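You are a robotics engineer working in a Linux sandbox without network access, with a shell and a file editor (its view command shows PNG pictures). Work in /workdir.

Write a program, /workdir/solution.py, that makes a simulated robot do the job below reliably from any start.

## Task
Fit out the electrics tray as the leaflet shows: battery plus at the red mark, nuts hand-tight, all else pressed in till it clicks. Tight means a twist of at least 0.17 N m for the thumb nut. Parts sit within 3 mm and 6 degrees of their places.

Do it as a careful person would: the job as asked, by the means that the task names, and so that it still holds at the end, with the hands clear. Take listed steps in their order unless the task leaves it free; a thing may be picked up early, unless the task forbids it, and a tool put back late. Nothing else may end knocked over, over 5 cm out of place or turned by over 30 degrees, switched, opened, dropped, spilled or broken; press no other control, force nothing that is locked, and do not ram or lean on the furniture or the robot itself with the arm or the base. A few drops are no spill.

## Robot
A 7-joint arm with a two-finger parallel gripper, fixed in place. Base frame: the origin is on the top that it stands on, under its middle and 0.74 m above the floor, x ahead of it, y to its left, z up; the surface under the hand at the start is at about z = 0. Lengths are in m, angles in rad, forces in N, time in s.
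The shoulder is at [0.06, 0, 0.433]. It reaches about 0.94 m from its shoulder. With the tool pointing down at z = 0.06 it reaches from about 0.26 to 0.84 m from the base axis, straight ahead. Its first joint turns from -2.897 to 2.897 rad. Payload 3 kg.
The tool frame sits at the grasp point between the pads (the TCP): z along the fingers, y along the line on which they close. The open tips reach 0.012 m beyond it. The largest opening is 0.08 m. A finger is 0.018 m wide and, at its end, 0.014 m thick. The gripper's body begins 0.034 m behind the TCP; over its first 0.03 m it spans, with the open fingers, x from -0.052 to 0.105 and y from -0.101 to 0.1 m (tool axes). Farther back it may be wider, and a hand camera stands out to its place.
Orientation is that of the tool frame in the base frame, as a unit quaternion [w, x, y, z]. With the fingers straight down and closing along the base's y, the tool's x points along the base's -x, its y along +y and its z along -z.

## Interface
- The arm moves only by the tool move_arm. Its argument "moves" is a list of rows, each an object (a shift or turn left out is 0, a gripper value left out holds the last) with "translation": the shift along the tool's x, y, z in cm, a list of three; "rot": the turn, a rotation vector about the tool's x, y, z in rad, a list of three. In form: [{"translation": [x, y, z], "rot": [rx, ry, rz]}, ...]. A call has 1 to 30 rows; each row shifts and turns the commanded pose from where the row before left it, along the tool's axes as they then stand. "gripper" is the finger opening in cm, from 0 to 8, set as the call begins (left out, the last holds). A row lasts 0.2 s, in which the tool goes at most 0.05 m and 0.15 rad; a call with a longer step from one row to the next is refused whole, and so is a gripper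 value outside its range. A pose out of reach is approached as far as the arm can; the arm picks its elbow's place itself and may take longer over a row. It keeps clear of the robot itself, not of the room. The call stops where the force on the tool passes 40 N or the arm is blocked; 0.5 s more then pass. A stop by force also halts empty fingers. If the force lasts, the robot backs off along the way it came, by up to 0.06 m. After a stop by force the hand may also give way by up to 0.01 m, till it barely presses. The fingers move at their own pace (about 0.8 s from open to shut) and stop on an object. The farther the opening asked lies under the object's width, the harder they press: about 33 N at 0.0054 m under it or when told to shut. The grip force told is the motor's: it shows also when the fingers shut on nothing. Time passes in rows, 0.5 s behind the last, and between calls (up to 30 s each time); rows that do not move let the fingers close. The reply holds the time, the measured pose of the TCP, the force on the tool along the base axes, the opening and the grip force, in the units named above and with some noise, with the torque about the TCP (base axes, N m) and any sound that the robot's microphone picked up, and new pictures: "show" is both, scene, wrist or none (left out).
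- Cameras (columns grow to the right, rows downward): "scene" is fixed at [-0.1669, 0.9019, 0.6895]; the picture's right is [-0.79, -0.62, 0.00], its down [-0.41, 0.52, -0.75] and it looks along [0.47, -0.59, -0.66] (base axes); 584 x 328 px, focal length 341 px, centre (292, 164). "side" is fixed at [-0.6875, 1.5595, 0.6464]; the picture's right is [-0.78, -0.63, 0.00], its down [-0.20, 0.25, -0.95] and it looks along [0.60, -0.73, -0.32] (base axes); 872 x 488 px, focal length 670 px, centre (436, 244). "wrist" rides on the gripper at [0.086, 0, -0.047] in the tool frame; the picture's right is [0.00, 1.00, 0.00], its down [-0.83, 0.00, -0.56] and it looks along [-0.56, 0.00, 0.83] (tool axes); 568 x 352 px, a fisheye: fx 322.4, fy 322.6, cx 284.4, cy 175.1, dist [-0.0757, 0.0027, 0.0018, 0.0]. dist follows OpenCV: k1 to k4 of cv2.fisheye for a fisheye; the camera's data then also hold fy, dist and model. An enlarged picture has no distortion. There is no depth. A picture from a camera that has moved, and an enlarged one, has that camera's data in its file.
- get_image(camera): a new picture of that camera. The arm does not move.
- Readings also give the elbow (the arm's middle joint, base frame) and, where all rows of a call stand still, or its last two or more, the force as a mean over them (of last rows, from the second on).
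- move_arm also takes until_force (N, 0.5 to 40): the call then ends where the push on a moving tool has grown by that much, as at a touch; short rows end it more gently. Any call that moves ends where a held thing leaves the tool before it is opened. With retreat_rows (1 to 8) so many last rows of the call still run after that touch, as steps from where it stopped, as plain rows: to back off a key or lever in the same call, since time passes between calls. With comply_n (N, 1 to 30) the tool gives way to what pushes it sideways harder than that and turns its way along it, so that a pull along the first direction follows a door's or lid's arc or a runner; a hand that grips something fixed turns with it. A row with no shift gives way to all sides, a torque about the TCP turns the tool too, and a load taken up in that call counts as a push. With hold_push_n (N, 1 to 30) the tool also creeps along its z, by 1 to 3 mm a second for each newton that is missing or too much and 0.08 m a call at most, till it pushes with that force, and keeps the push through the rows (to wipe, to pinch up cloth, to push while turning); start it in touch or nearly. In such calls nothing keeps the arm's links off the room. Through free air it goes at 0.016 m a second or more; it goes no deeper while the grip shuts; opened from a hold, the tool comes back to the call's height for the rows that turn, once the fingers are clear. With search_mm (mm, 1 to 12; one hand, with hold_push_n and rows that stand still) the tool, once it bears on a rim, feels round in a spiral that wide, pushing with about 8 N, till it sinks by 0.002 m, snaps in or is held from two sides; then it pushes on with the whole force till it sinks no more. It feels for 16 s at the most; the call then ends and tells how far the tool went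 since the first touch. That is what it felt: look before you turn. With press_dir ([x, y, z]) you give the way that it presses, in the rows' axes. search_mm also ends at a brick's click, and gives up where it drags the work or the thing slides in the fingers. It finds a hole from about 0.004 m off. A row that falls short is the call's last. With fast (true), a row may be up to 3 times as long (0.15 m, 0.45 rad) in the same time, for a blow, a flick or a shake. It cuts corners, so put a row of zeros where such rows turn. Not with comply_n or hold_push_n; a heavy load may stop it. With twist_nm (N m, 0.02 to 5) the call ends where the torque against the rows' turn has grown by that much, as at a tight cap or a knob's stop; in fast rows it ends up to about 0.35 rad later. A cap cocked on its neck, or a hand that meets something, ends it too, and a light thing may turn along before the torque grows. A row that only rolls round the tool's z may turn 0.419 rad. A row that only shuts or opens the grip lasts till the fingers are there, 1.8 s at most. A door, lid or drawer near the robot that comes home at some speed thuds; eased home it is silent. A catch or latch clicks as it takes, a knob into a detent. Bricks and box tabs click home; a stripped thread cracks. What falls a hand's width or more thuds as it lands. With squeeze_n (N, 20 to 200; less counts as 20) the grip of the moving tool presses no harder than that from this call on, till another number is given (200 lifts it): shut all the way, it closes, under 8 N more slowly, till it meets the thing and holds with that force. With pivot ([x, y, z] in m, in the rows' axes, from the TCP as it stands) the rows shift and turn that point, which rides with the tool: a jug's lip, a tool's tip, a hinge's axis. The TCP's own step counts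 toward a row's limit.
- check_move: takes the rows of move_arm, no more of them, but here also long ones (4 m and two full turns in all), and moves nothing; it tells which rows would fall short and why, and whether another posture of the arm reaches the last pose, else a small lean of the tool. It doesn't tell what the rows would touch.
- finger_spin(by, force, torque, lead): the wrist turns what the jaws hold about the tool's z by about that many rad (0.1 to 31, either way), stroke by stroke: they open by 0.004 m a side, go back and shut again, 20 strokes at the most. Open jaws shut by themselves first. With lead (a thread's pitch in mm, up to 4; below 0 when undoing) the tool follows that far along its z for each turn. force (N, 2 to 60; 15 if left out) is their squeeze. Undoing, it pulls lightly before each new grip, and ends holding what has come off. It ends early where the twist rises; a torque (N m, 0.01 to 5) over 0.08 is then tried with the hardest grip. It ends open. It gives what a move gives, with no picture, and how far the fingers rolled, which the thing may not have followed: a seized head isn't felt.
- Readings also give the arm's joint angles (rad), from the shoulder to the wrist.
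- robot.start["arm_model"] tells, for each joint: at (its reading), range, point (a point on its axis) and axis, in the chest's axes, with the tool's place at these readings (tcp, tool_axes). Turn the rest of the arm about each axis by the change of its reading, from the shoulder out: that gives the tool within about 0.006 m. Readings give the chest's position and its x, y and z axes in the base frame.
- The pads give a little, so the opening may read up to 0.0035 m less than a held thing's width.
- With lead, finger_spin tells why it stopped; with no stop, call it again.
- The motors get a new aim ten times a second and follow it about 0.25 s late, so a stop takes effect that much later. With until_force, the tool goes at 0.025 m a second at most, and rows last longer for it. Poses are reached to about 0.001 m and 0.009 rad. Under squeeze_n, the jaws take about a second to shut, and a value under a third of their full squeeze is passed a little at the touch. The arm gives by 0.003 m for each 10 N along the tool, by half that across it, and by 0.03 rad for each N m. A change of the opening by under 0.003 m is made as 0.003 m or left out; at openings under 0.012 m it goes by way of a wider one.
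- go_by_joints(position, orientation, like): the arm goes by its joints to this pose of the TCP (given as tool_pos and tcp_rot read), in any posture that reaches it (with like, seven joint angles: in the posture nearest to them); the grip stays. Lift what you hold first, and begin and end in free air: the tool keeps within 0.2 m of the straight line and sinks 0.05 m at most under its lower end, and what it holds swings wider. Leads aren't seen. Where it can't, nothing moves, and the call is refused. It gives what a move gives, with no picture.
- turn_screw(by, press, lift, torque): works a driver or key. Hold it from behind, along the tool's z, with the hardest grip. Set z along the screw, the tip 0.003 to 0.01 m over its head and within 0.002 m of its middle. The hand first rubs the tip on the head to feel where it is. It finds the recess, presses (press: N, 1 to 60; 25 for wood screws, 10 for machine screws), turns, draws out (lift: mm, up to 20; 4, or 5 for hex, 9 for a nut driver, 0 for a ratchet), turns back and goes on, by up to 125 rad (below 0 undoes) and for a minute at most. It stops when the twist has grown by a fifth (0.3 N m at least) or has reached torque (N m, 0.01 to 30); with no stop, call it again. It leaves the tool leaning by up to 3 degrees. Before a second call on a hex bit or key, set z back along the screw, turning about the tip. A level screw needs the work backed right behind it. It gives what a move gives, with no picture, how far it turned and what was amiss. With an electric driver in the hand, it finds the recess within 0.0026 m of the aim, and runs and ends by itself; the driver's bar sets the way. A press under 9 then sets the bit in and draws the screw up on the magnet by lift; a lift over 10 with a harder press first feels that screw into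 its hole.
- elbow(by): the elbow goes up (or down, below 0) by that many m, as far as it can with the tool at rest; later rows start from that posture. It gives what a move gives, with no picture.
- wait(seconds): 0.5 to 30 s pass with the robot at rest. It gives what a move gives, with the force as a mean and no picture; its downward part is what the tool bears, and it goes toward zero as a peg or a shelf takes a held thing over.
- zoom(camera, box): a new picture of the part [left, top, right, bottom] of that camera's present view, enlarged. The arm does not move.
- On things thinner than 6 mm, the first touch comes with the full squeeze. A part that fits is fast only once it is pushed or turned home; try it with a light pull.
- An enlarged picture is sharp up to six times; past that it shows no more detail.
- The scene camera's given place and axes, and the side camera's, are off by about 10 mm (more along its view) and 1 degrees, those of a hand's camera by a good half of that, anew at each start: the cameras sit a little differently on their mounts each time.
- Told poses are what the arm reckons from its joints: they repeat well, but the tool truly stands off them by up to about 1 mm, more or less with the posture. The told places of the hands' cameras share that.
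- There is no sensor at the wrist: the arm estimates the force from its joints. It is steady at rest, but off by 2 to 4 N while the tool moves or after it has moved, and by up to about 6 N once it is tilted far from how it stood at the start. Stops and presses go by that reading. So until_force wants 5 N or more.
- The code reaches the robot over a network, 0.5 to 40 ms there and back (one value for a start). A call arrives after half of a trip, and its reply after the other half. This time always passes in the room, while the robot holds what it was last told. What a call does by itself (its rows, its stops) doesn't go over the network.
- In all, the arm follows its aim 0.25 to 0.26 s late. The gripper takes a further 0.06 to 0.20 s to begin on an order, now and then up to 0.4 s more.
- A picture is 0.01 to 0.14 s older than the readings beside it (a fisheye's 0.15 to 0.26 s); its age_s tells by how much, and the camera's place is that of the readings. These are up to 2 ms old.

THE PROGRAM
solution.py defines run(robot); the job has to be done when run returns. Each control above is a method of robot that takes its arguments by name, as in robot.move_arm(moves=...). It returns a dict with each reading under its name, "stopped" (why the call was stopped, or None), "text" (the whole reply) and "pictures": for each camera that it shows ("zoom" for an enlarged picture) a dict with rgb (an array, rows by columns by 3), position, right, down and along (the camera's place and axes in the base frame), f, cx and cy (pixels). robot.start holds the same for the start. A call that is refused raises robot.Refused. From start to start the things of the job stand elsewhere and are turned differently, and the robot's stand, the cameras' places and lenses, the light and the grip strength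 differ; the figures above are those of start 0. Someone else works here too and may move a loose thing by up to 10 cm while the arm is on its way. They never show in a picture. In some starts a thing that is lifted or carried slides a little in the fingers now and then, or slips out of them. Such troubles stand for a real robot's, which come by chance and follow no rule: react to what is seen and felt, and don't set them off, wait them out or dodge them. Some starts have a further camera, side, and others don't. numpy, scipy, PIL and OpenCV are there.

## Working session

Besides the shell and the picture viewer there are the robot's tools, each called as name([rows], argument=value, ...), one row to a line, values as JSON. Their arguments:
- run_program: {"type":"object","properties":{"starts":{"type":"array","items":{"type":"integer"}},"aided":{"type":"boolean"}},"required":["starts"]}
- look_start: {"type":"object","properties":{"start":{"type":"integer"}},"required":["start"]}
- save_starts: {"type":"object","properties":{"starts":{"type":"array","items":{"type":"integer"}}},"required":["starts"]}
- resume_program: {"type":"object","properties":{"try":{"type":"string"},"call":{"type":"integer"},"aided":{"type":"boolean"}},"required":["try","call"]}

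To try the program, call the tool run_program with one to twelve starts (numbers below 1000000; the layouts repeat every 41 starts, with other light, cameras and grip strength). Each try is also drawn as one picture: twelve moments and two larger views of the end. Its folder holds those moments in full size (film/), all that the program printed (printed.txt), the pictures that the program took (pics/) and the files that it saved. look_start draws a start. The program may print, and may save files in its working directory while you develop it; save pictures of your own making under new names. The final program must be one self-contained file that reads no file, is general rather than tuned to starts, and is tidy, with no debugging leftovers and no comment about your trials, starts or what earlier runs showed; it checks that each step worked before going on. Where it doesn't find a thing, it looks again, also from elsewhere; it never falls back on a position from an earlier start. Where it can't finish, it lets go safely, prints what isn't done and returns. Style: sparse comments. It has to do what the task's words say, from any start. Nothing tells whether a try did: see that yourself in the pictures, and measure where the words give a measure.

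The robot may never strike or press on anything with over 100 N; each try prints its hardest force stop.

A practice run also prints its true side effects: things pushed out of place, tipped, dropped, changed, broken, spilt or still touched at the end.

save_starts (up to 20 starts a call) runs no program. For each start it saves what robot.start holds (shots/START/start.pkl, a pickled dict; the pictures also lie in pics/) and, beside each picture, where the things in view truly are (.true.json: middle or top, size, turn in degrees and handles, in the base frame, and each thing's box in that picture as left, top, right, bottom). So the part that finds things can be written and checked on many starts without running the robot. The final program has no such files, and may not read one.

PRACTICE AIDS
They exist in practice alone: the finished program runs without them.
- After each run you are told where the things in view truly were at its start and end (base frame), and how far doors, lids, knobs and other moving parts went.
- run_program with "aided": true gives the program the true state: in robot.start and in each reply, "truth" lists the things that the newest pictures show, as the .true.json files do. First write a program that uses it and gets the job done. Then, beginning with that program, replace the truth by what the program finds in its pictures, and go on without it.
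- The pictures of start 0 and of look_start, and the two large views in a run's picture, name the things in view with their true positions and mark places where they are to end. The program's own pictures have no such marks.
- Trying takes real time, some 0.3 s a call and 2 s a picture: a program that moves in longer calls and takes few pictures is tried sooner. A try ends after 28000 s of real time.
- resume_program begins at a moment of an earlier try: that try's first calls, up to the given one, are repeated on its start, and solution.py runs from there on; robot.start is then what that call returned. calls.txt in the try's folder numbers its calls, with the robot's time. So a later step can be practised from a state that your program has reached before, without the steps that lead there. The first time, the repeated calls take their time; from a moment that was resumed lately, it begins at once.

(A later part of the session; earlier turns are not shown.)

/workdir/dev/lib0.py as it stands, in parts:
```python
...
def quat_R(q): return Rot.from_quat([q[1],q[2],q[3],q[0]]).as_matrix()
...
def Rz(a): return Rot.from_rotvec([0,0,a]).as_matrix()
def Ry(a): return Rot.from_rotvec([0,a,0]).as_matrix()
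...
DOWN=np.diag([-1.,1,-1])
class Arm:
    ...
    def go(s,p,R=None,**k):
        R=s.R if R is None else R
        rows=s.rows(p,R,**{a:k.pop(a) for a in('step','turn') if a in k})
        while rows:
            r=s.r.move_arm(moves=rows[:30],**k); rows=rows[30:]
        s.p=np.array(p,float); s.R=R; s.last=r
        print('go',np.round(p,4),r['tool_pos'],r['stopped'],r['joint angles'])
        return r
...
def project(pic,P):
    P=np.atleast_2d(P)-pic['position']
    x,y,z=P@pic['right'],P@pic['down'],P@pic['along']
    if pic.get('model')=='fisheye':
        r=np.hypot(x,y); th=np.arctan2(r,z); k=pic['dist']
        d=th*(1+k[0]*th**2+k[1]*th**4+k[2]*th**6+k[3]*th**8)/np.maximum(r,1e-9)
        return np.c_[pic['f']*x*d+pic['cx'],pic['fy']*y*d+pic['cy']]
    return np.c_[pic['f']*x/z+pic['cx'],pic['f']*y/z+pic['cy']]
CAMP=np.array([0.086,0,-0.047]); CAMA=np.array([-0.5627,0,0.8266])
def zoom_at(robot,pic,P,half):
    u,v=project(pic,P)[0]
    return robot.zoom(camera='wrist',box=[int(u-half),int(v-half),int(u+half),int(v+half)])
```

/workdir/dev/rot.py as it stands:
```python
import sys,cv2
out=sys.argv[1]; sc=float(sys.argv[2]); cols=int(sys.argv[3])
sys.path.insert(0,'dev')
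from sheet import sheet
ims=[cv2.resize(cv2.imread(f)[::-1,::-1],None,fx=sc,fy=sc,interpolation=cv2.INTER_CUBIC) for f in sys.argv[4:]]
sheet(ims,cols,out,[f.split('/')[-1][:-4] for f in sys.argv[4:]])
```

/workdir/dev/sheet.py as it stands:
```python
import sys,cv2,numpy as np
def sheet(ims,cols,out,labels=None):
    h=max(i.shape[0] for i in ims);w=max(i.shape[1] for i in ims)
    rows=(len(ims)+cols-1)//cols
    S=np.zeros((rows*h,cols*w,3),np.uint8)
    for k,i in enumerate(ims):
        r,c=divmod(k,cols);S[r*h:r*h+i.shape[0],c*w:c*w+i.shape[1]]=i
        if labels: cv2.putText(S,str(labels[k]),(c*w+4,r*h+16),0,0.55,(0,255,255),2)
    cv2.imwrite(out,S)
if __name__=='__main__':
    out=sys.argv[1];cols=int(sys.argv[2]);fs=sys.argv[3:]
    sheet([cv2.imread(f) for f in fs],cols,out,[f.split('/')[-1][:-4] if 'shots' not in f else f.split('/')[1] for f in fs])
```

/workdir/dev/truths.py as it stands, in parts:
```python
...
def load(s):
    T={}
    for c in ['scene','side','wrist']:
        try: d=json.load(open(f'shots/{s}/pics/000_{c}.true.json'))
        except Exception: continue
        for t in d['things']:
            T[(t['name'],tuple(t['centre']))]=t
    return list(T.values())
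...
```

```bash
cd /workdir; P=runs/007_start3/pics; ls $P | grep png | tr '\n' ' '; python3 dev/rot.py viz/a.png 0.8 4 $(ls $P/*zoom.png | sed -n '1p;2p;3p;5p;6p;7p;8p;9p;10p;11p;12p;13p' ) 
sed -i 's|    return robot.zoom(camera=.wrist.,box=\[int(u-half).*|    u=np.clip(u,half,568-half); v=np.clip(v,half,352-half)\n&|' dev/lib0.py
cat dev/lib0.py > solution.py; cat >> solution.py <<'E'
def run(robot):
    A=Arm(robot)
    Rd=Ry(0.5977)@DOWN
    def look(P,h,R,halfs,offs=[(0,0,0)]):
        P=np.array(P,float)
        cam=P-h*(R@CAMA)
        r=A.go(cam-R@CAMP,R,show='wrist')
        pic=r['pictures']['wrist']
        for o in offs:
            for hh in halfs: zoom_at(robot,pic,P+o,hh)
    look([0.33,0.13,0.02],0.22,DOWN,[50],[(0,0.02,0),(0.05,0.02,0),(0.06,-0.06,0),(-0.0,-0.07,0),(-0.06,0.03,0)])
    look([0.30,0.45,0.02],0.25,DOWN,[50],[(-0.03,0.03,0),(0.02,0.03,0),(0.02,-0.1,0),(0.07,0.08,0.1)])
    look([0.30,0.63,0.02],0.28,DOWN,[50],[(-0.04,-0.04,0),(0.02,0.04,0),(0.02,0.,0),(0.09,0.04,0.08)])
    robot.zoom(camera='wrist',box=[90,240,200,350])
    robot.move_arm(moves=[{}]*5,gripper=0.5)
    robot.zoom(camera='wrist',box=[230,240,340,350])
    robot.zoom(camera='scene',box=[200,0,330,100])
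E
```

```text
000_scene.png 000_side.png 000_wrist.png 001_wrist.png 002_wrist.png 003_zoom.png 004_zoom.png 005_zoom.png 006_zoom.png 007_zoom.png 008_zoom.png 009_wrist.png 010_wrist.png 011_zoom.png 012_zoom.png 013_zoom.png 014_wrist.png 015_wrist.png 016_zoom.png 017_zoom.png 018_zoom.png 019_zoom.png 020_zoom.png 
```

View /workdir/viz/a.png

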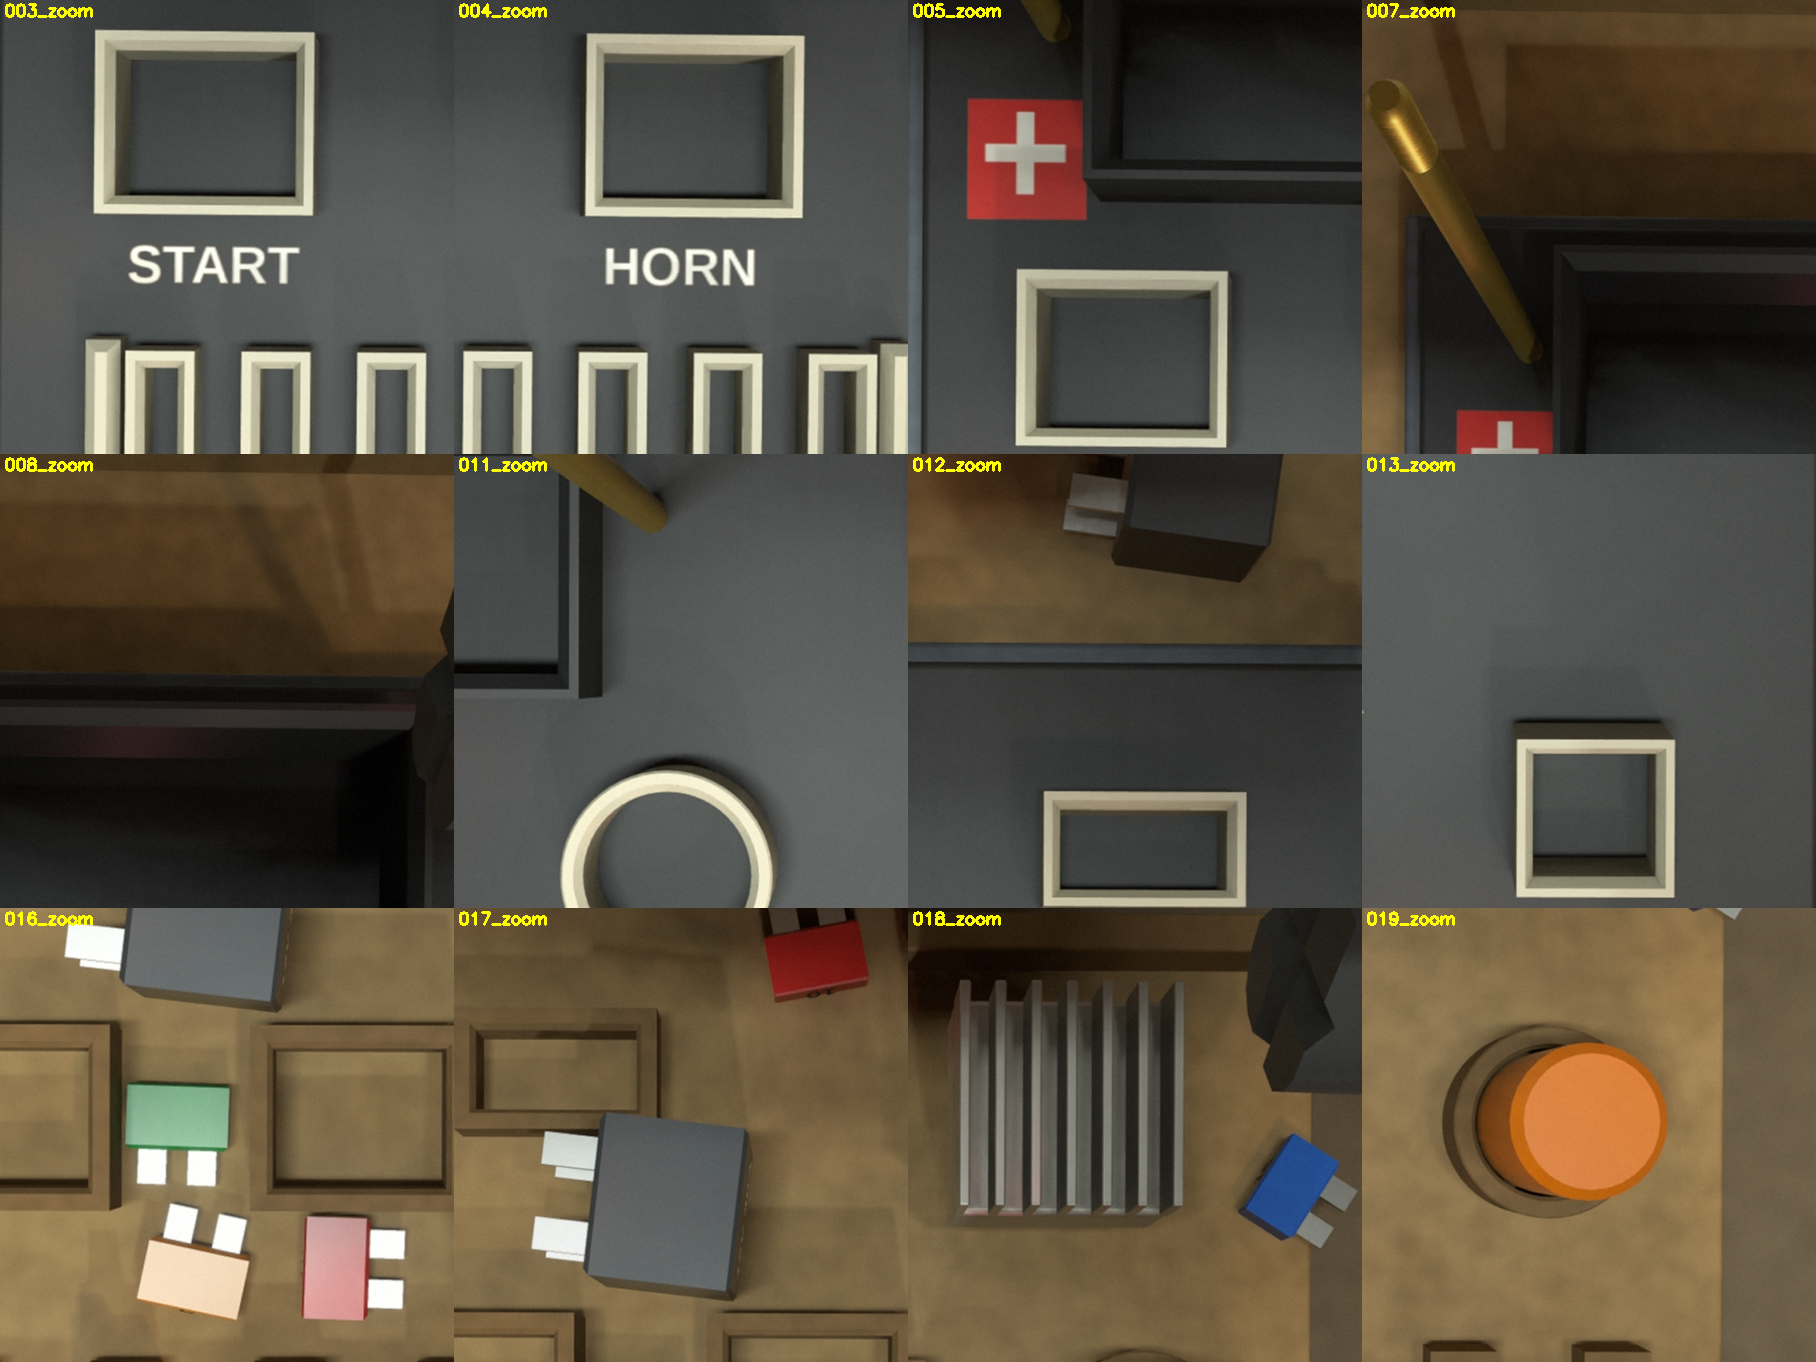

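run_program(starts=[3])

```text
start 3: the program ran to its end; ended at 10 s after 20 calls; force stops 0; side effects: none; picture: runs/008_start3/film.png
truly, at the start (base frame, m): scooter battery middle [0.395, 0.645, 0.056], turned -90.0 degrees; hold-down bar middle [0.325, 0.645, 0.022], turned -90.0 degrees; five amp fuse middle [0.308, 0.155, 0.012], turned -11.0 degrees; ten amp fuse middle [0.307, 0.126, 0.012], turned -97.0 degrees; fifteen amp fuse middle [0.388, 0.024, 0.012], turned -83.0 degrees; ten amp fuse middle [0.426, 0.125, 0.012], turned 14.0 degrees; twenty amp fuse middle [0.275, 0.169, 0.018], turned -90.0 degrees; thirty amp fuse middle [0.332, 0.159, 0.012], turned 176.0 degrees; thumb nut middle [0.23, 0.694, 0.017], turned 175.0 degrees; thumb nut middle [0.261, 0.571, 0.017], turned -142.0 degrees; terminal cap middle [0.142, 0.66, 0.008], turned 25.0 degrees; terminal cap middle [0.253, 0.616, 0.017], turned 60.0 degrees; square relay middle [0.417, 0.278, 0.021], turned -8.0 degrees; square relay middle [0.372, 0.157, 0.021], turned -6.0 degrees; ignition unit middle [0.482, 0.467, 0.012], turned -11.0 degrees; finned regulator middle [0.4, 0.08, 0.028], turned -90.0 degrees
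truly, at the end (base frame, m): scooter battery middle [0.395, 0.645, 0.056], turned -90.0 degrees; hold-down bar middle [0.325, 0.645, 0.022], turned -90.0 degrees; five amp fuse middle [0.308, 0.155, 0.012], turned -11.0 degrees; ten amp fuse middle [0.307, 0.126, 0.012], turned -97.0 degrees; fifteen amp fuse middle [0.388, 0.024, 0.012], turned -83.0 degrees; ten amp fuse middle [0.426, 0.125, 0.012], turned 14.0 degrees; twenty amp fuse middle [0.275, 0.169, 0.018], turned -90.0 degrees; thumb nut middle [0.23, 0.694, 0.017], turned 175.0 degrees; thumb nut middle [0.261, 0.571, 0.017], turned -142.0 degrees; terminal cap middle [0.142, 0.66, 0.008], turned 25.0 degrees; terminal cap middle [0.253, 0.616, 0.017], turned 60.0 degrees; square relay middle [0.417, 0.278, 0.021], turned -8.0 degrees; square relay middle [0.372, 0.157, 0.021], turned -6.0 degrees; ignition unit middle [0.482, 0.467, 0.012], turned -11.0 degrees; finned regulator middle [0.4, 0.08, 0.028], turned -90.0 degrees; round flasher middle [0.335, 0.06, 0.03], turned -90.0 degrees
go [0.2922 0.13   0.1549] [0.2918, 0.1301, 0.1554] None [-0.848, -0.567, 1.829, 2.95, 1.524, 0.548, -0.49]
go [0.2453 0.45   0.1796] [0.2453, 0.4499, 0.1802] None [-0.723, -0.803, 1.988, 2.339, 1.138, 0.808, 0.429]
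go [0.2284 0.63   0.2044] [0.2283, 0.6302, 0.2049] None [-0.956, -1.016, 2.082, 1.735, 1.018, 1.054, 0.75]
```

```bash
cd /workdir; P=runs/008_start3/pics; ls $P | grep png | tr '\n' ' '; python3 dev/rot.py viz/a.png 0.8 4 $(ls $P/*zoom.png | sed -n '1p;3p;5p;6p;8p;9p;10p;11p;12p;13p;14p;15p' ) 
```

```text
000_scene.png 000_side.png 000_wrist.png 001_wrist.png 002_zoom.png 003_zoom.png 004_zoom.png 005_zoom.png 006_zoom.png 007_wrist.png 009_zoom.png 010_zoom.png 011_zoom.png 012_zoom.png 013_wrist.png 014_zoom.png 015_zoom.png 016_zoom.png 017_zoom.png 018_zoom.png 020_zoom.png 021_zoom.png 
```

View /workdir/viz/a.png

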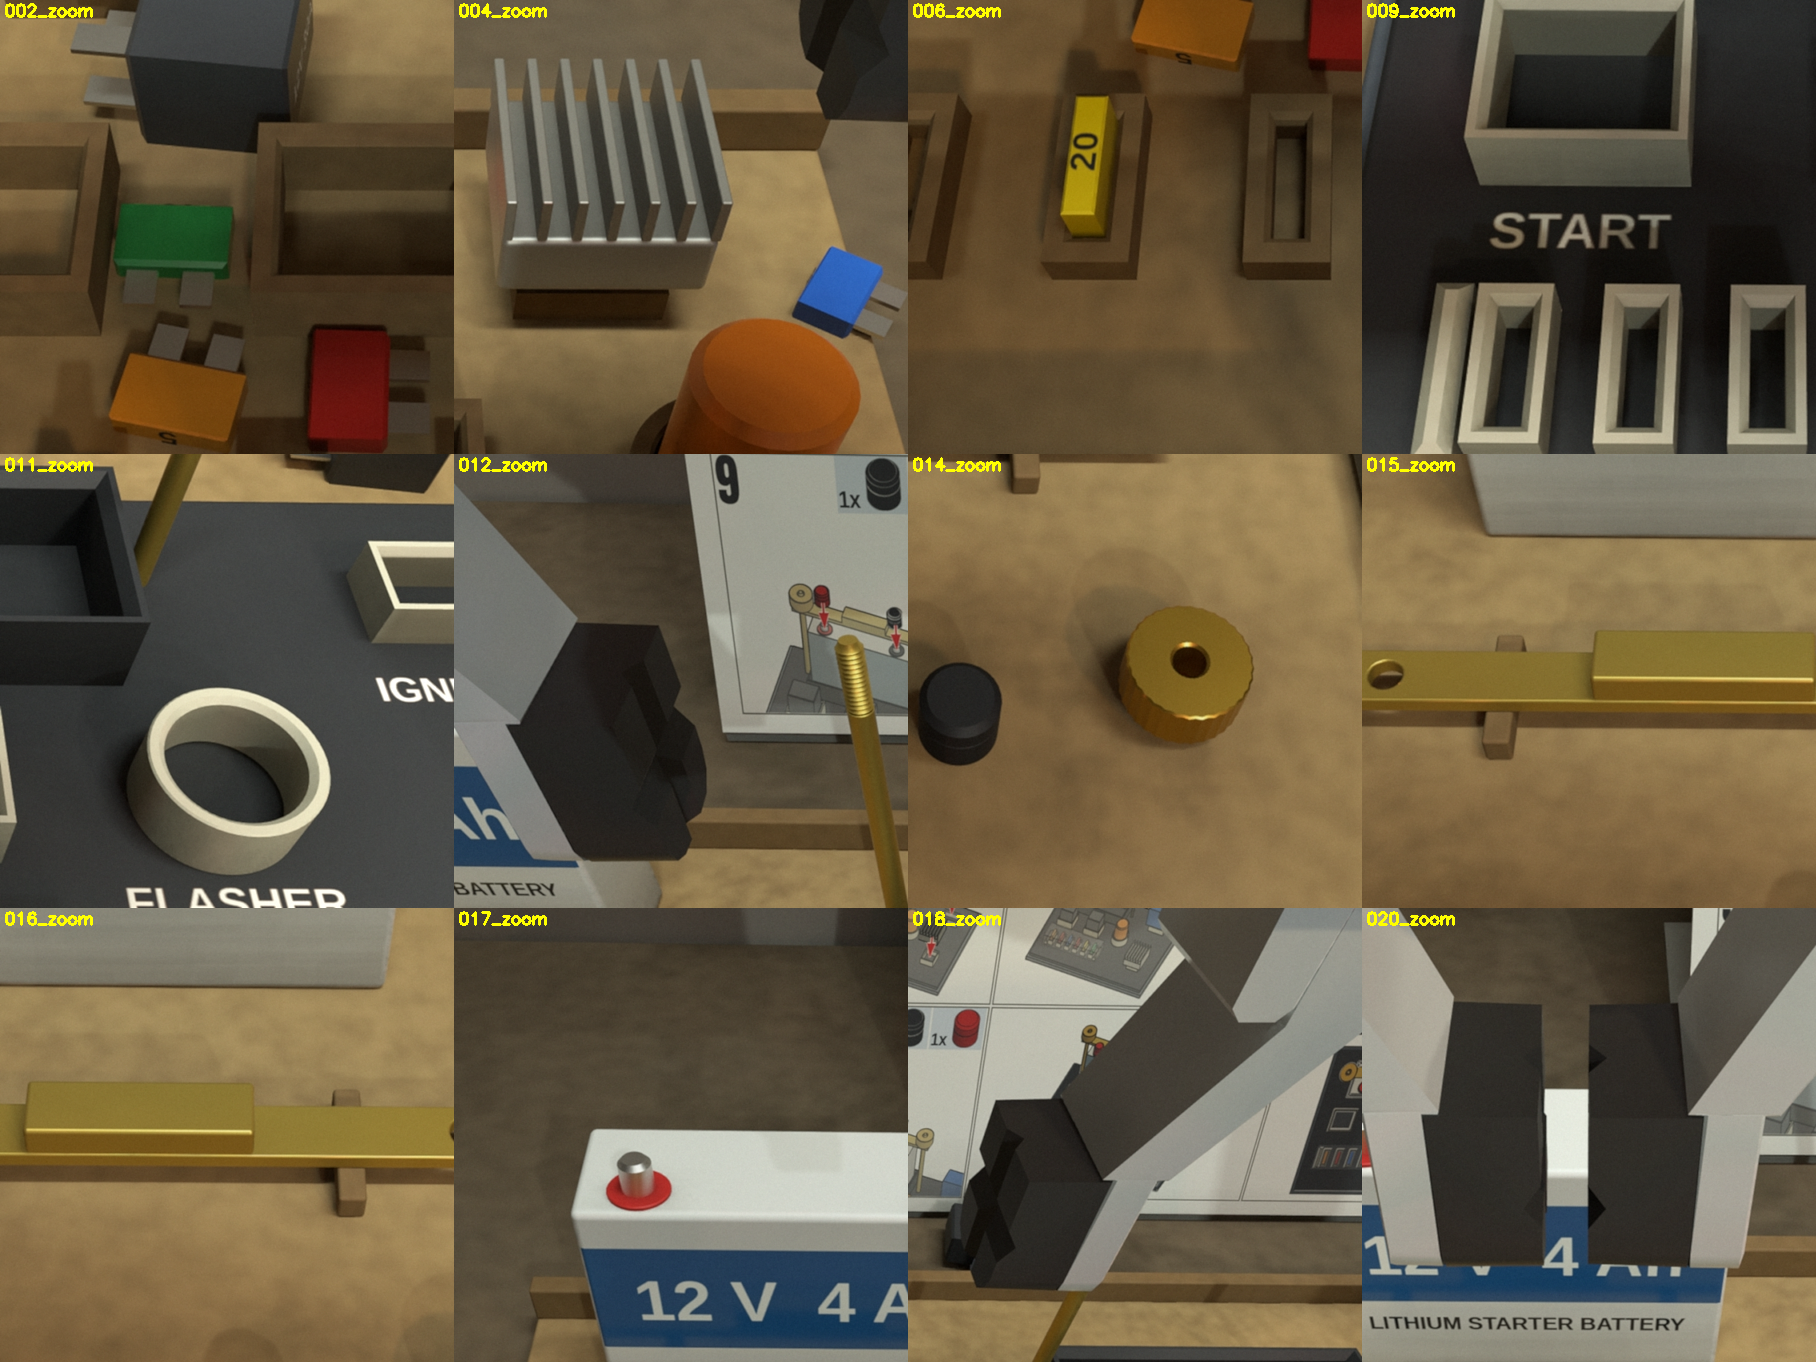

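View /workdir/runs/008_start3/film.png

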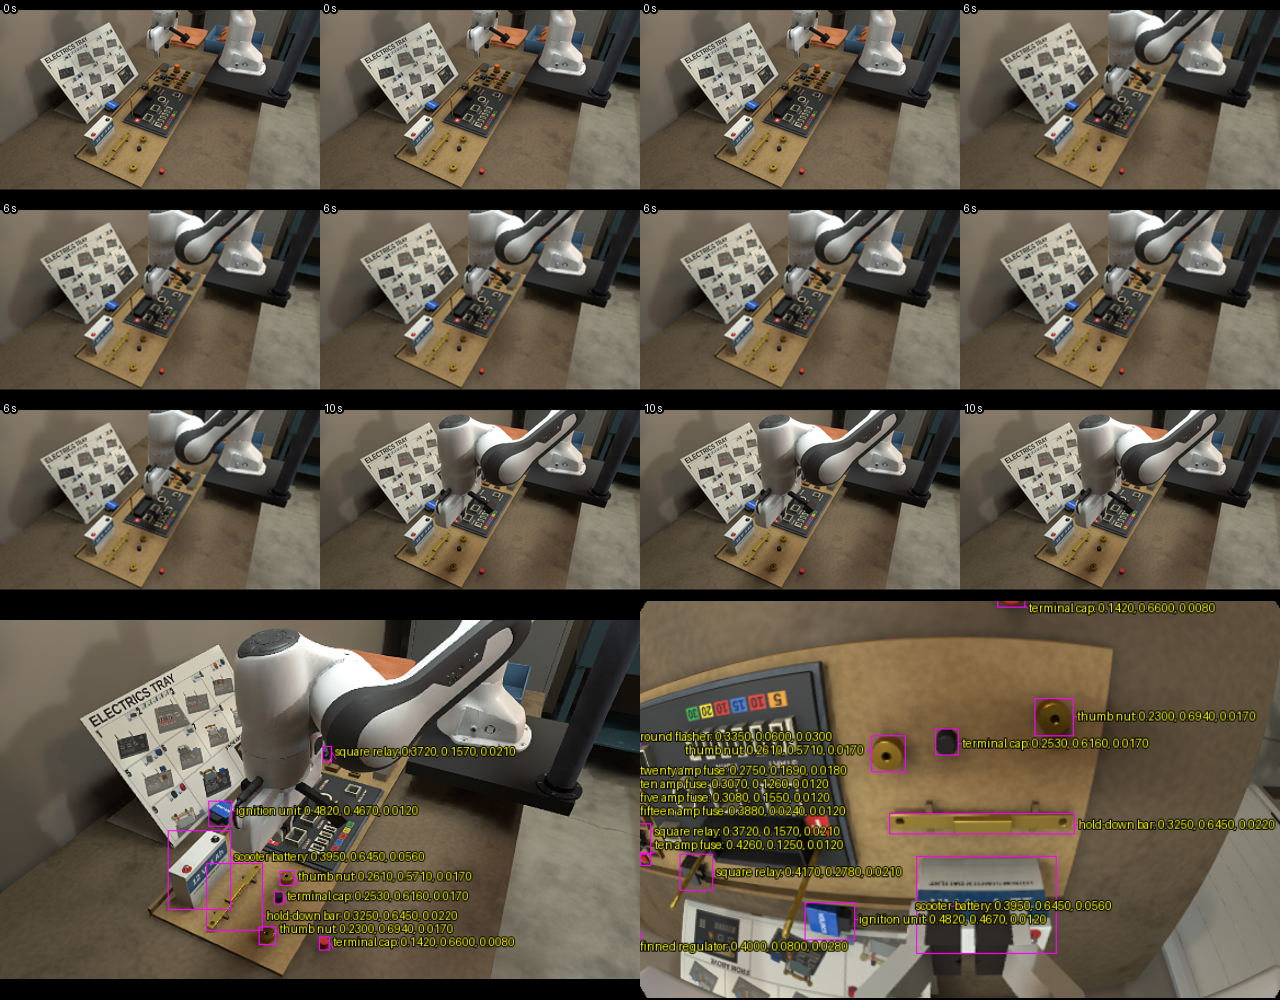

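```bash
cd /workdir; cat dev/lib0.py > solution.py; cat >> solution.py <<'E'
def run(robot):
    A=Arm(robot)
    sc=robot.start['pictures']['side']; c=sc['position']
    def shot(P,R,g=None):
        r=A.go(P,R); 
        if g is not None: r=robot.move_arm(moves=[{}]*5,gripper=g)
        robot.wait(seconds=1)
        for cam,half in (('side',95),):
            u,v=project(robot.start['pictures'][cam],np.array(P)+[0,0,0.085])[0]
            v=max(v,half*0.56)
            z=robot.zoom(camera=cam,box=[int(u-half),int(v-half*0.56),int(u+half),int(v+half*0.56)])
            z=robot.zoom(camera=cam,box=[int(u-half*2),int(max(0,v-half*0.56*2)),int(u+half*2),int(max(0,v-half*0.56*2)+half*0.56*4)])
            print(z['tool_pos'],z['tcp_rot'])
    print(c)
    P=np.array([0.1,0.6,0.45])
    d=P-c; a=np.arctan2(d[1],d[0]); print(a)
    shot(P,Rz(a+np.pi/2)@DOWN)
    shot(P,Rz(a+np.pi)@DOWN)
    shot(P,Rz(a+np.pi)@DOWN,2)
    print(robot.check_move(moves=[{'translation':[30,40,40],'rot':[0,0,0]},{'translation':[0,0,0],'rot':[0,0,3]}]))
E
```

```text
(no output)
```

run_program(starts=[3])

```text
start 3: the program crashed; ended at 5 s after 4 calls; force stops 0; side effects: none; picture: runs/009_start3/film.png
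truly, at the start (base frame, m): scooter battery middle [0.395, 0.645, 0.056], turned -90.0 degrees; hold-down bar middle [0.325, 0.645, 0.022], turned -90.0 degrees; five amp fuse middle [0.308, 0.155, 0.012], turned -11.0 degrees; ten amp fuse middle [0.307, 0.126, 0.012], turned -97.0 degrees; fifteen amp fuse middle [0.388, 0.024, 0.012], turned -83.0 degrees; ten amp fuse middle [0.426, 0.125, 0.012], turned 14.0 degrees; twenty amp fuse middle [0.275, 0.169, 0.018], turned -90.0 degrees; thirty amp fuse middle [0.332, 0.159, 0.012], turned 176.0 degrees; thumb nut middle [0.23, 0.694, 0.017], turned 175.0 degrees; thumb nut middle [0.261, 0.571, 0.017], turned -142.0 degrees; terminal cap middle [0.142, 0.66, 0.008], turned 25.0 degrees; terminal cap middle [0.253, 0.616, 0.017], turned 60.0 degrees; square relay middle [0.417, 0.278, 0.021], turned -8.0 degrees; square relay middle [0.372, 0.157, 0.021], turned -6.0 degrees; ignition unit middle [0.482, 0.467, 0.012], turned -11.0 degrees; finned regulator middle [0.4, 0.08, 0.028], turned -90.0 degrees
truly, at the end (base frame, m): scooter battery middle [0.395, 0.645, 0.056], turned -90.0 degrees; hold-down bar middle [0.325, 0.645, 0.022], turned -90.0 degrees; five amp fuse middle [0.308, 0.155, 0.012], turned -11.0 degrees; ten amp fuse middle [0.307, 0.126, 0.012], turned -97.0 degrees; fifteen amp fuse middle [0.388, 0.024, 0.012], turned -83.0 degrees; ten amp fuse middle [0.426, 0.125, 0.012], turned 14.0 degrees; twenty amp fuse middle [0.275, 0.169, 0.018], turned -90.0 degrees; thumb nut middle [0.23, 0.694, 0.017], turned 175.0 degrees; thumb nut middle [0.261, 0.571, 0.017], turned -142.0 degrees; terminal cap middle [0.142, 0.66, 0.008], turned 25.0 degrees; terminal cap middle [0.253, 0.616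, 0.017], turned 60.0 degrees; square relay middle [0.417, 0.278, 0.021], turned -8.0 degrees; square relay middle [0.372, 0.157, 0.021], turned -6.0 degrees; ignition unit middle [0.482, 0.467, 0.012], turned -11.0 degrees; finned regulator middle [0.4, 0.08, 0.028], turned -90.0 degrees; round flasher middle [0.335, 0.06, 0.03], turned -90.0 degrees
[ 0.5398 -0.7626  0.5123]
1.8830056917979978
go [0.1  0.6  0.45] [0.2074, 0.4488, 0.3495] None [-0.204, -0.686, 1.382, 2.374, 0.784, 1.079, 2.077]
Traceback (most recent call last):
  File "solution.py", line 62, in run
    shot(P,Rz(a+np.pi/2)@DOWN)
    ~~~~^^^^^^^^^^^^^^^^^^^^^^
  File "solution.py", line 58, in shot
    print(z['tool_pos'],z['tcp_rot'])
          ~^^^^^^^^^^^^
KeyError: 'tool_pos'
```

```bash
cd /workdir; cat dev/lib0.py > solution.py; cat >> solution.py <<'E'
def run(robot):
    A=Arm(robot)
    sc=robot.start['pictures']['side']; c=sc['position']
    def shot(P,R,g=None,big=False):
        r=A.go(P,R); 
        if g is not None: r=robot.move_arm(moves=[{}]*5,gripper=g)
        r=robot.wait(seconds=1); print(r['tool_pos'],r['tcp_rot'],r['grip_width'])
        for cam,half in (('side',150),('side',300))[:1+big]:
            u,v=project(robot.start['pictures'][cam],np.array(P)+[0,0,0.055 if half<200 else 0.13])[0]
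            v=max(v,half*0.56); u=np.clip(u,half,872-half)
            z=robot.zoom(camera=cam,box=[int(u-half),int(v-half*0.56),int(u+half),int(v+half*0.56)])
    print(sc)
    P=np.array([0.42,-0.1,0.33])
    d=P-c; a=np.arctan2(d[1],d[0]); print(a)
    t=np.arctan2(d[2]+0.05,np.hypot(d[0],d[1]))
    T=Rot.from_rotvec(np.array([-np.sin(a),np.cos(a),0])*-t).as_matrix()
    shot(P,T@Rz(a-np.pi/2)@DOWN,big=True)
    shot(P,T@Rz(a)@DOWN,big=True)
    shot(P,T@Rz(a)@DOWN,2)
    print(robot.check_move(moves=[{'translation':[30,40,40],'rot':[0,0,0]},{'translation':[0,0,0],'rot':[0,0,3]}]))
E
sed -i 's/    print(sc)//' solution.py
```

```text
(no output)
```

run_program(starts=[3])

```text
start 3: the program ran to its end; ended at 13 s after 13 calls; force stops 0; side effects: none; picture: runs/010_start3/film.png
truly, at the start (base frame, m): scooter battery middle [0.395, 0.645, 0.056], turned -90.0 degrees; hold-down bar middle [0.325, 0.645, 0.022], turned -90.0 degrees; five amp fuse middle [0.308, 0.155, 0.012], turned -11.0 degrees; ten amp fuse middle [0.307, 0.126, 0.012], turned -97.0 degrees; fifteen amp fuse middle [0.388, 0.024, 0.012], turned -83.0 degrees; ten amp fuse middle [0.426, 0.125, 0.012], turned 14.0 degrees; twenty amp fuse middle [0.275, 0.169, 0.018], turned -90.0 degrees; thirty amp fuse middle [0.332, 0.159, 0.012], turned 176.0 degrees; thumb nut middle [0.23, 0.694, 0.017], turned 175.0 degrees; thumb nut middle [0.261, 0.571, 0.017], turned -142.0 degrees; terminal cap middle [0.142, 0.66, 0.008], turned 25.0 degrees; terminal cap middle [0.253, 0.616, 0.017], turned 60.0 degrees; square relay middle [0.417, 0.278, 0.021], turned -8.0 degrees; square relay middle [0.372, 0.157, 0.021], turned -6.0 degrees; ignition unit middle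 [0.482, 0.467, 0.012], turned -11.0 degrees; finned regulator middle [0.4, 0.08, 0.028], turned -90.0 degrees
truly, at the end (base frame, m): scooter battery middle [0.395, 0.645, 0.056], turned -90.0 degrees; hold-down bar middle [0.325, 0.645, 0.022], turned -90.0 degrees; five amp fuse middle [0.308, 0.155, 0.012], turned -11.0 degrees; ten amp fuse middle [0.307, 0.126, 0.012], turned -97.0 degrees; fifteen amp fuse middle [0.388, 0.024, 0.012], turned -83.0 degrees; ten amp fuse middle [0.426, 0.125, 0.012], turned 14.0 degrees; twenty amp fuse middle [0.275, 0.169, 0.018], turned -90.0 degrees; thirty amp fuse middle [0.332, 0.159, 0.012], turned 176.0 degrees; thumb nut middle [0.23, 0.694, 0.017], turned 175.0 degrees; thumb nut middle [0.261, 0.571, 0.017], turned -142.0 degrees; terminal cap middle [0.142, 0.66, 0.008], turned 25.0 degrees; terminal cap middle [0.253, 0.616, 0.017], turned 60.0 degrees; square relay middle [0.417, 0.278, 0.021], turned -8.0 degrees; square relay middle [0.372, 0.157, 0.021], turned -6.0 degrees; ignition unit middle [0.482, 0.467, 0.012], turned -11.0 degrees; finned regulator middle [0.4, 0.08, 0.028], turned -90.0 degrees
1.7496668562071205
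go [ 0.42 -0.1   0.33] [0.42, -0.0999, 0.3306] None [0.213, -0.445, -0.464, 2.78, -0.543, 0.768, -0.002]
[0.4203, -0.0999, 0.3305] [0.008, -0.089, 0.991, -0.095] 0.08
go [ 0.42 -0.1   0.33] [0.4202, -0.0995, 0.3306] None [0.483, -0.527, -0.738, 2.765, -0.733, 0.85, -1.431]
[0.4201, -0.0996, 0.3306] [0.061, 0.762, -0.64, 0.076] 0.08
go [ 0.42 -0.1   0.33] [0.4201, -0.0996, 0.3306] None [0.482, -0.527, -0.737, 2.765, -0.731, 0.85, -1.428]
[0.4201, -0.0996, 0.3305] [0.061, 0.762, -0.64, 0.076] 0.0195
{'stopped': None, 'text': 'every row is in reach', 'every row is in reach': '', 'pictures': {}}
```

```bash
cd /workdir; P=runs/010_start3/pics; ls $P | grep png | tr '\n' ' '; cat > dev/handgrid.py <<'E'
import sys; sys.path.insert(0,'dev')
from lib0 import *; import json,glob
from sheet import sheet
fs=sorted(glob.glob('runs/010_start3/pics/*zoom.png'))
poses=[([0.4203,-0.0999,0.3305],[0.008,-0.089,0.991,-0.095])]*2+[([0.4201,-0.0996,0.3306],[0.061,0.762,-0.64,0.076])]*3
ims=[]
for f,(p,q) in zip(fs,poses):
    im=cv2.imread(f); pic={k:np.array(v) for k,v in json.load(open(f[:-3]+'json')).items()}
    R=quat_R(q); ax=0 if len(ims)<2 else 1
    for a in np.arange(-0.12,0.121,0.02):
        for z in np.arange(-0.3,0.021,0.02):
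            v=np.zeros(3); v[ax]=a; v[2]=z
            u=project(pic,p+R@v)[0]
            cv2.circle(im,tuple(int(round(x)) for x in u),3 if abs(a)+abs(z)<1e-6 else 1,(0,0,255) if abs(a)<1e-6 or abs(z)<1e-6 else (0,255,0),-1)
    ims.append(im)
sheet([ims[0],ims[1],ims[2],ims[4]],2,'viz/a.png')
E
python3 dev/handgrid.py
```

```text
000_scene.png 000_side.png 000_wrist.png 003_zoom.png 004_zoom.png 008_zoom.png 009_zoom.png 014_zoom.png 
```

View /workdir/viz/a.png

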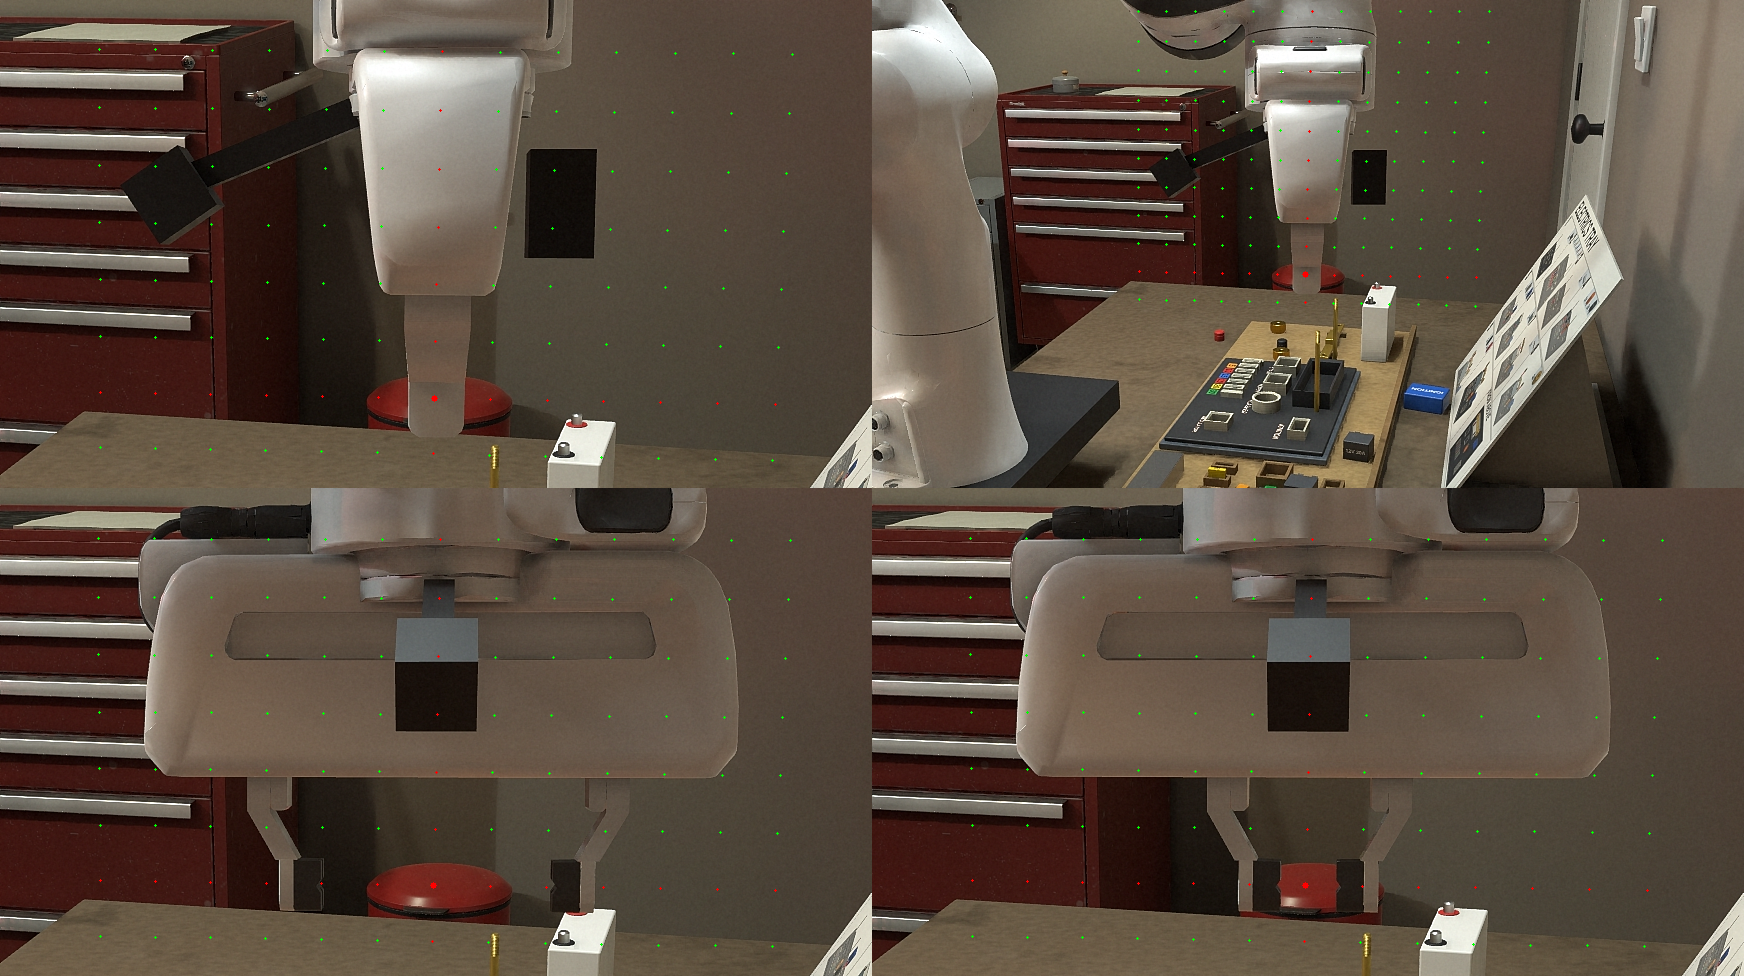

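```bash
cd /workdir
cat dev/lib0.py > solution.py; cat >> solution.py <<'E'
def run(robot):
    A=Arm(robot)
    def look(P,h,yaw,tilt,half,offs=[(0,0,0)]):
        R=Rz(yaw)@Ry(tilt)@DOWN
        P=np.array(P,float)
        cam=P-h*(R@CAMA)
        r=A.go(cam-R@CAMP,R)
        r=robot.wait(seconds=1.0); print('   ',r['tool_pos'],r['tcp_rot'])
        pic=robot.get_image(camera='wrist')['pictures']['wrist']
        for o in offs: zoom_at(robot,pic,P+o,half)
    T=[(0,0.08,0),(0,-0.08,0)]
    look([0.31,0.40,0.02],0.31,0,0.6,110,T)
    look([0.31,0.40,0.02],0.33,0,0.15,110,T)
    look([0.31,0.40,0.02],0.33,1.2,0.2,110,T)
    look([0.31,0.40,0.02],0.33,2.3,0.2,110,T)
    look([0.31,0.40,0.02],0.33,3.4,0.3,110,T)
    look([0.31,0.40,0.02],0.33,1.2,0.5,110,T)
    look([0.31,0.40,0.02],0.33,-0.8,0.2,110,T)
    look([0.31,0.13,0.02],0.33,-0.8,0.3,110,[(0,0,0),(-0.15,0,0.05)])
    look([0.31,0.13,0.02],0.33,0,0.6,110,[(0,0,0),(-0.15,0.05,0.05),(-0.15,-0.15,0.05)])
    look([0.31,0.13,0.02],0.33,1.5,0.2,110,[(0,0,0),(-0.15,0,0.05)])
    look([0.25,0.13,0.02],0.33,3.1,0.2,110,[(0.05,0,0),(-0.1,0.05,0.05),(-0.1,-0.2,0.05)])
    look([0.31,0.64,0.02],0.33,1.5,0.5,110)
    look([0.33,0.64,0.04],0.33,0.,0.1,110,[(0,0,0),(0.15,-0.1,0)])
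    look([0.33,0.64,0.04],0.33,2.5,0.2,110)
    # fine positioning
    A.go([0.4,0.2,0.2],DOWN)
    for d in ([0.0,0,0],[0.0005,0,0],[0.0005,0,0],[-0.0003,0,0],[0,0.0005,0],[0,0,-0.0005],[0,0,-0.02],[0,0,0],[0.002,0,0],[0,0,0]):
        r=A.go(A.p+d)
    print(r['text'])
E
```

```text
(no output)
```

run_program(starts=[3])

```text
start 3: the program ran to its end; ended at 68 s after 81 calls; force stops 1, the hardest at 40 N; side effects: none; picture: runs/011_start3/film.png
truly, at the start (base frame, m): scooter battery middle [0.395, 0.645, 0.056], turned -90.0 degrees; hold-down bar middle [0.325, 0.645, 0.022], turned -90.0 degrees; five amp fuse middle [0.308, 0.155, 0.012], turned -11.0 degrees; ten amp fuse middle [0.307, 0.126, 0.012], turned -97.0 degrees; fifteen amp fuse middle [0.388, 0.024, 0.012], turned -83.0 degrees; ten amp fuse middle [0.426, 0.125, 0.012], turned 14.0 degrees; twenty amp fuse middle [0.275, 0.169, 0.018], turned -90.0 degrees; thirty amp fuse middle [0.332, 0.159, 0.012], turned 176.0 degrees; thumb nut middle [0.23, 0.694, 0.017], turned 175.0 degrees; thumb nut middle [0.261, 0.571, 0.017], turned -142.0 degrees; terminal cap middle [0.142, 0.66, 0.008], turned 25.0 degrees; terminal cap middle [0.253, 0.616, 0.017], turned 60.0 degrees; square relay middle [0.417, 0.278, 0.021], turned -8.0 degrees; square relay middle [0.372, 0.157, 0.021], turned -6.0 degrees; ignition unit middle [0.482, 0.467, 0.012], turned -11.0 degrees; finned regulator middle [0.4, 0.08, 0.028], turned -90.0 degrees
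truly, at the end (base frame, m): scooter battery middle [0.395, 0.645, 0.056], turned -90.0 degrees; hold-down bar middle [0.325, 0.645, 0.022], turned -90.0 degrees; five amp fuse middle [0.308, 0.155, 0.012], turned -11.0 degrees; ten amp fuse middle [0.307, 0.126, 0.012], turned -97.0 degrees; fifteen amp fuse middle [0.388, 0.024, 0.012], turned -83.0 degrees; ten amp fuse middle [0.426, 0.125, 0.012], turned 14.0 degrees; twenty amp fuse middle [0.275, 0.169, 0.018], turned -90.0 degrees; thirty amp fuse middle [0.332, 0.159, 0.012], turned 176.0 degrees; thumb nut middle [0.23, 0.694, 0.017], turned 175.0 degrees; thumb nut middle [0.261, 0.571, 0.017], turned -142.0 degrees; terminal cap middle [0.142, 0.66, 0.008], turned 25.0 degrees; terminal cap middle [0.253, 0.616, 0.017], turned 60.0 degrees; square relay middle [0.417, 0.278, 0.021], turned -8.0 degrees; square relay middle [0.372, 0.157, 0.021], turned -6.0 degrees; ignition unit middle [0.482, 0.467, 0.012], turned -11.0 degrees; finned regulator middle [0.4, 0.08, 0.028], turned -90.0 degrees
 [0.3028 0.1278 0.2611] [0.3062, 0.0859, 0.2601] None [1.215, -0.852, -1.016, 3.033, -1.08, 1.073, -0.595]
    [0.3063, 0.0859, 0.2601] [0.064, 0.769, -0.631, 0.076]
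go [0.3115 0.6607 0.2659] [0.6232, 0.1592, 0.2664] stopped in row 9: the force on the tool passed its limit at 40 N (the readings are from after the stop); the commanded pose is now the measured one [2.672, -0.777, -2.175, 1.705, -0.691, 1.442, -0.07]
    [0.6226, 0.1585, 0.2662] [-0.187, -0.383, 0.903, -0.047]
go [0.2533 0.64   0.2746] [0.5647, 0.1795, 0.2749] None [2.388, -0.377, -2.089, 2.281, -0.216, 0.66, 1.143]
    [0.5648, 0.1796, 0.2748] [-0.05, 0.343, 0.934, 0.083]
go [0.3723 0.6084 0.2811] [0.6338, 0.078, 0.2716] None [2.171, -0.703, -1.941, 2.089, -0.965, 0.942, -1.005]
    [0.6338, 0.078, 0.2716] [0.004, 0.776, -0.629, 0.054]
go [0.4 0.2 0.2] [0.391, -0.2359, 0.1408] None [1.602, -0.44, -2.414, 2.613, -0.583, 0.316, 0.431]
go [0.4 0.2 0.2] [0.3911, -0.2356, 0.141] None [1.606, -0.438, -2.416, 2.613, -0.585, 0.318, 0.431]
go [0.4005 0.2    0.2   ] [0.3911, -0.2356, 0.141] None [1.606, -0.438, -2.416, 2.613, -0.585, 0.318, 0.431]
go [0.401 0.2   0.2  ] [0.3916, -0.2364, 0.1412] None [1.606, -0.44, -2.416, 2.609, -0.585, 0.319, 0.429]
go [0.4007 0.2    0.2   ] [0.3916, -0.2364, 0.1412] None [1.606, -0.44, -2.416, 2.609, -0.585, 0.319, 0.429]
go [0.4007 0.2005 0.2   ] [0.3916, -0.2364, 0.1412] None [1.606, -0.44, -2.416, 2.609, -0.585, 0.319, 0.429]
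go [0.4007 0.2005 0.1995] [0.3919, -0.2357, 0.1412] None [1.607, -0.44, -2.416, 2.611, -0.586, 0.318, 0.433]
go [0.4007 0.2005 0.1795] [0.3926, -0.2332, 0.121] None [1.698, -0.494, -2.519, 2.588, -0.663, 0.276, 0.492]
go [0.4007 0.2005 0.1795] [0.3923, -0.2333, 0.1212] None [1.696, -0.492, -2.519, 2.588, -0.663, 0.276, 0.492]
go [0.4027 0.2005 0.1795] [0.3942, -0.2344, 0.121] None [1.698, -0.496, -2.517, 2.581, -0.661, 0.281, 0.492]
go [0.4027 0.2005 0.1795] [0.3941, -0.2344, 0.121] None [1.698, -0.496, -2.517, 2.581, -0.663, 0.281, 0.492]
t: 68.4
tool_pos: [0.3941, -0.2344, 0.121]
tcp_rot: [-0.006, 0.347, 0.935, 0.067]
ft_force: [-1.0, 1.6, 1.0]
mean force: [-0.94, 1.61, 0.93]
wrist_torque: [-0.02, 0.03, 0.02]
grip_width: 0.08
finger_force: 0.0
joint angles: [1.698, -0.496, -2.517, 2.581, -0.663, 0.281, 0.492]
elbow: [0.134, -0.2021, 0.679]
joints allow a turn about the tool's z of: [2.094, -4.538]
chest position: [-0.0001, -0.0001, 0.433]
chest axes: [[1.0, 0.0, 0.0], [0.0, 1.0, 0.0], [0.0, 0.0, 1.0]]
stops so far: 1, the hardest at 40 N
```

```bash
cd /workdir; ls runs
```

```text
002_start1
005_start3
006_start3
007_start3
008_start3
009_start3
010_start3
011_start3
```

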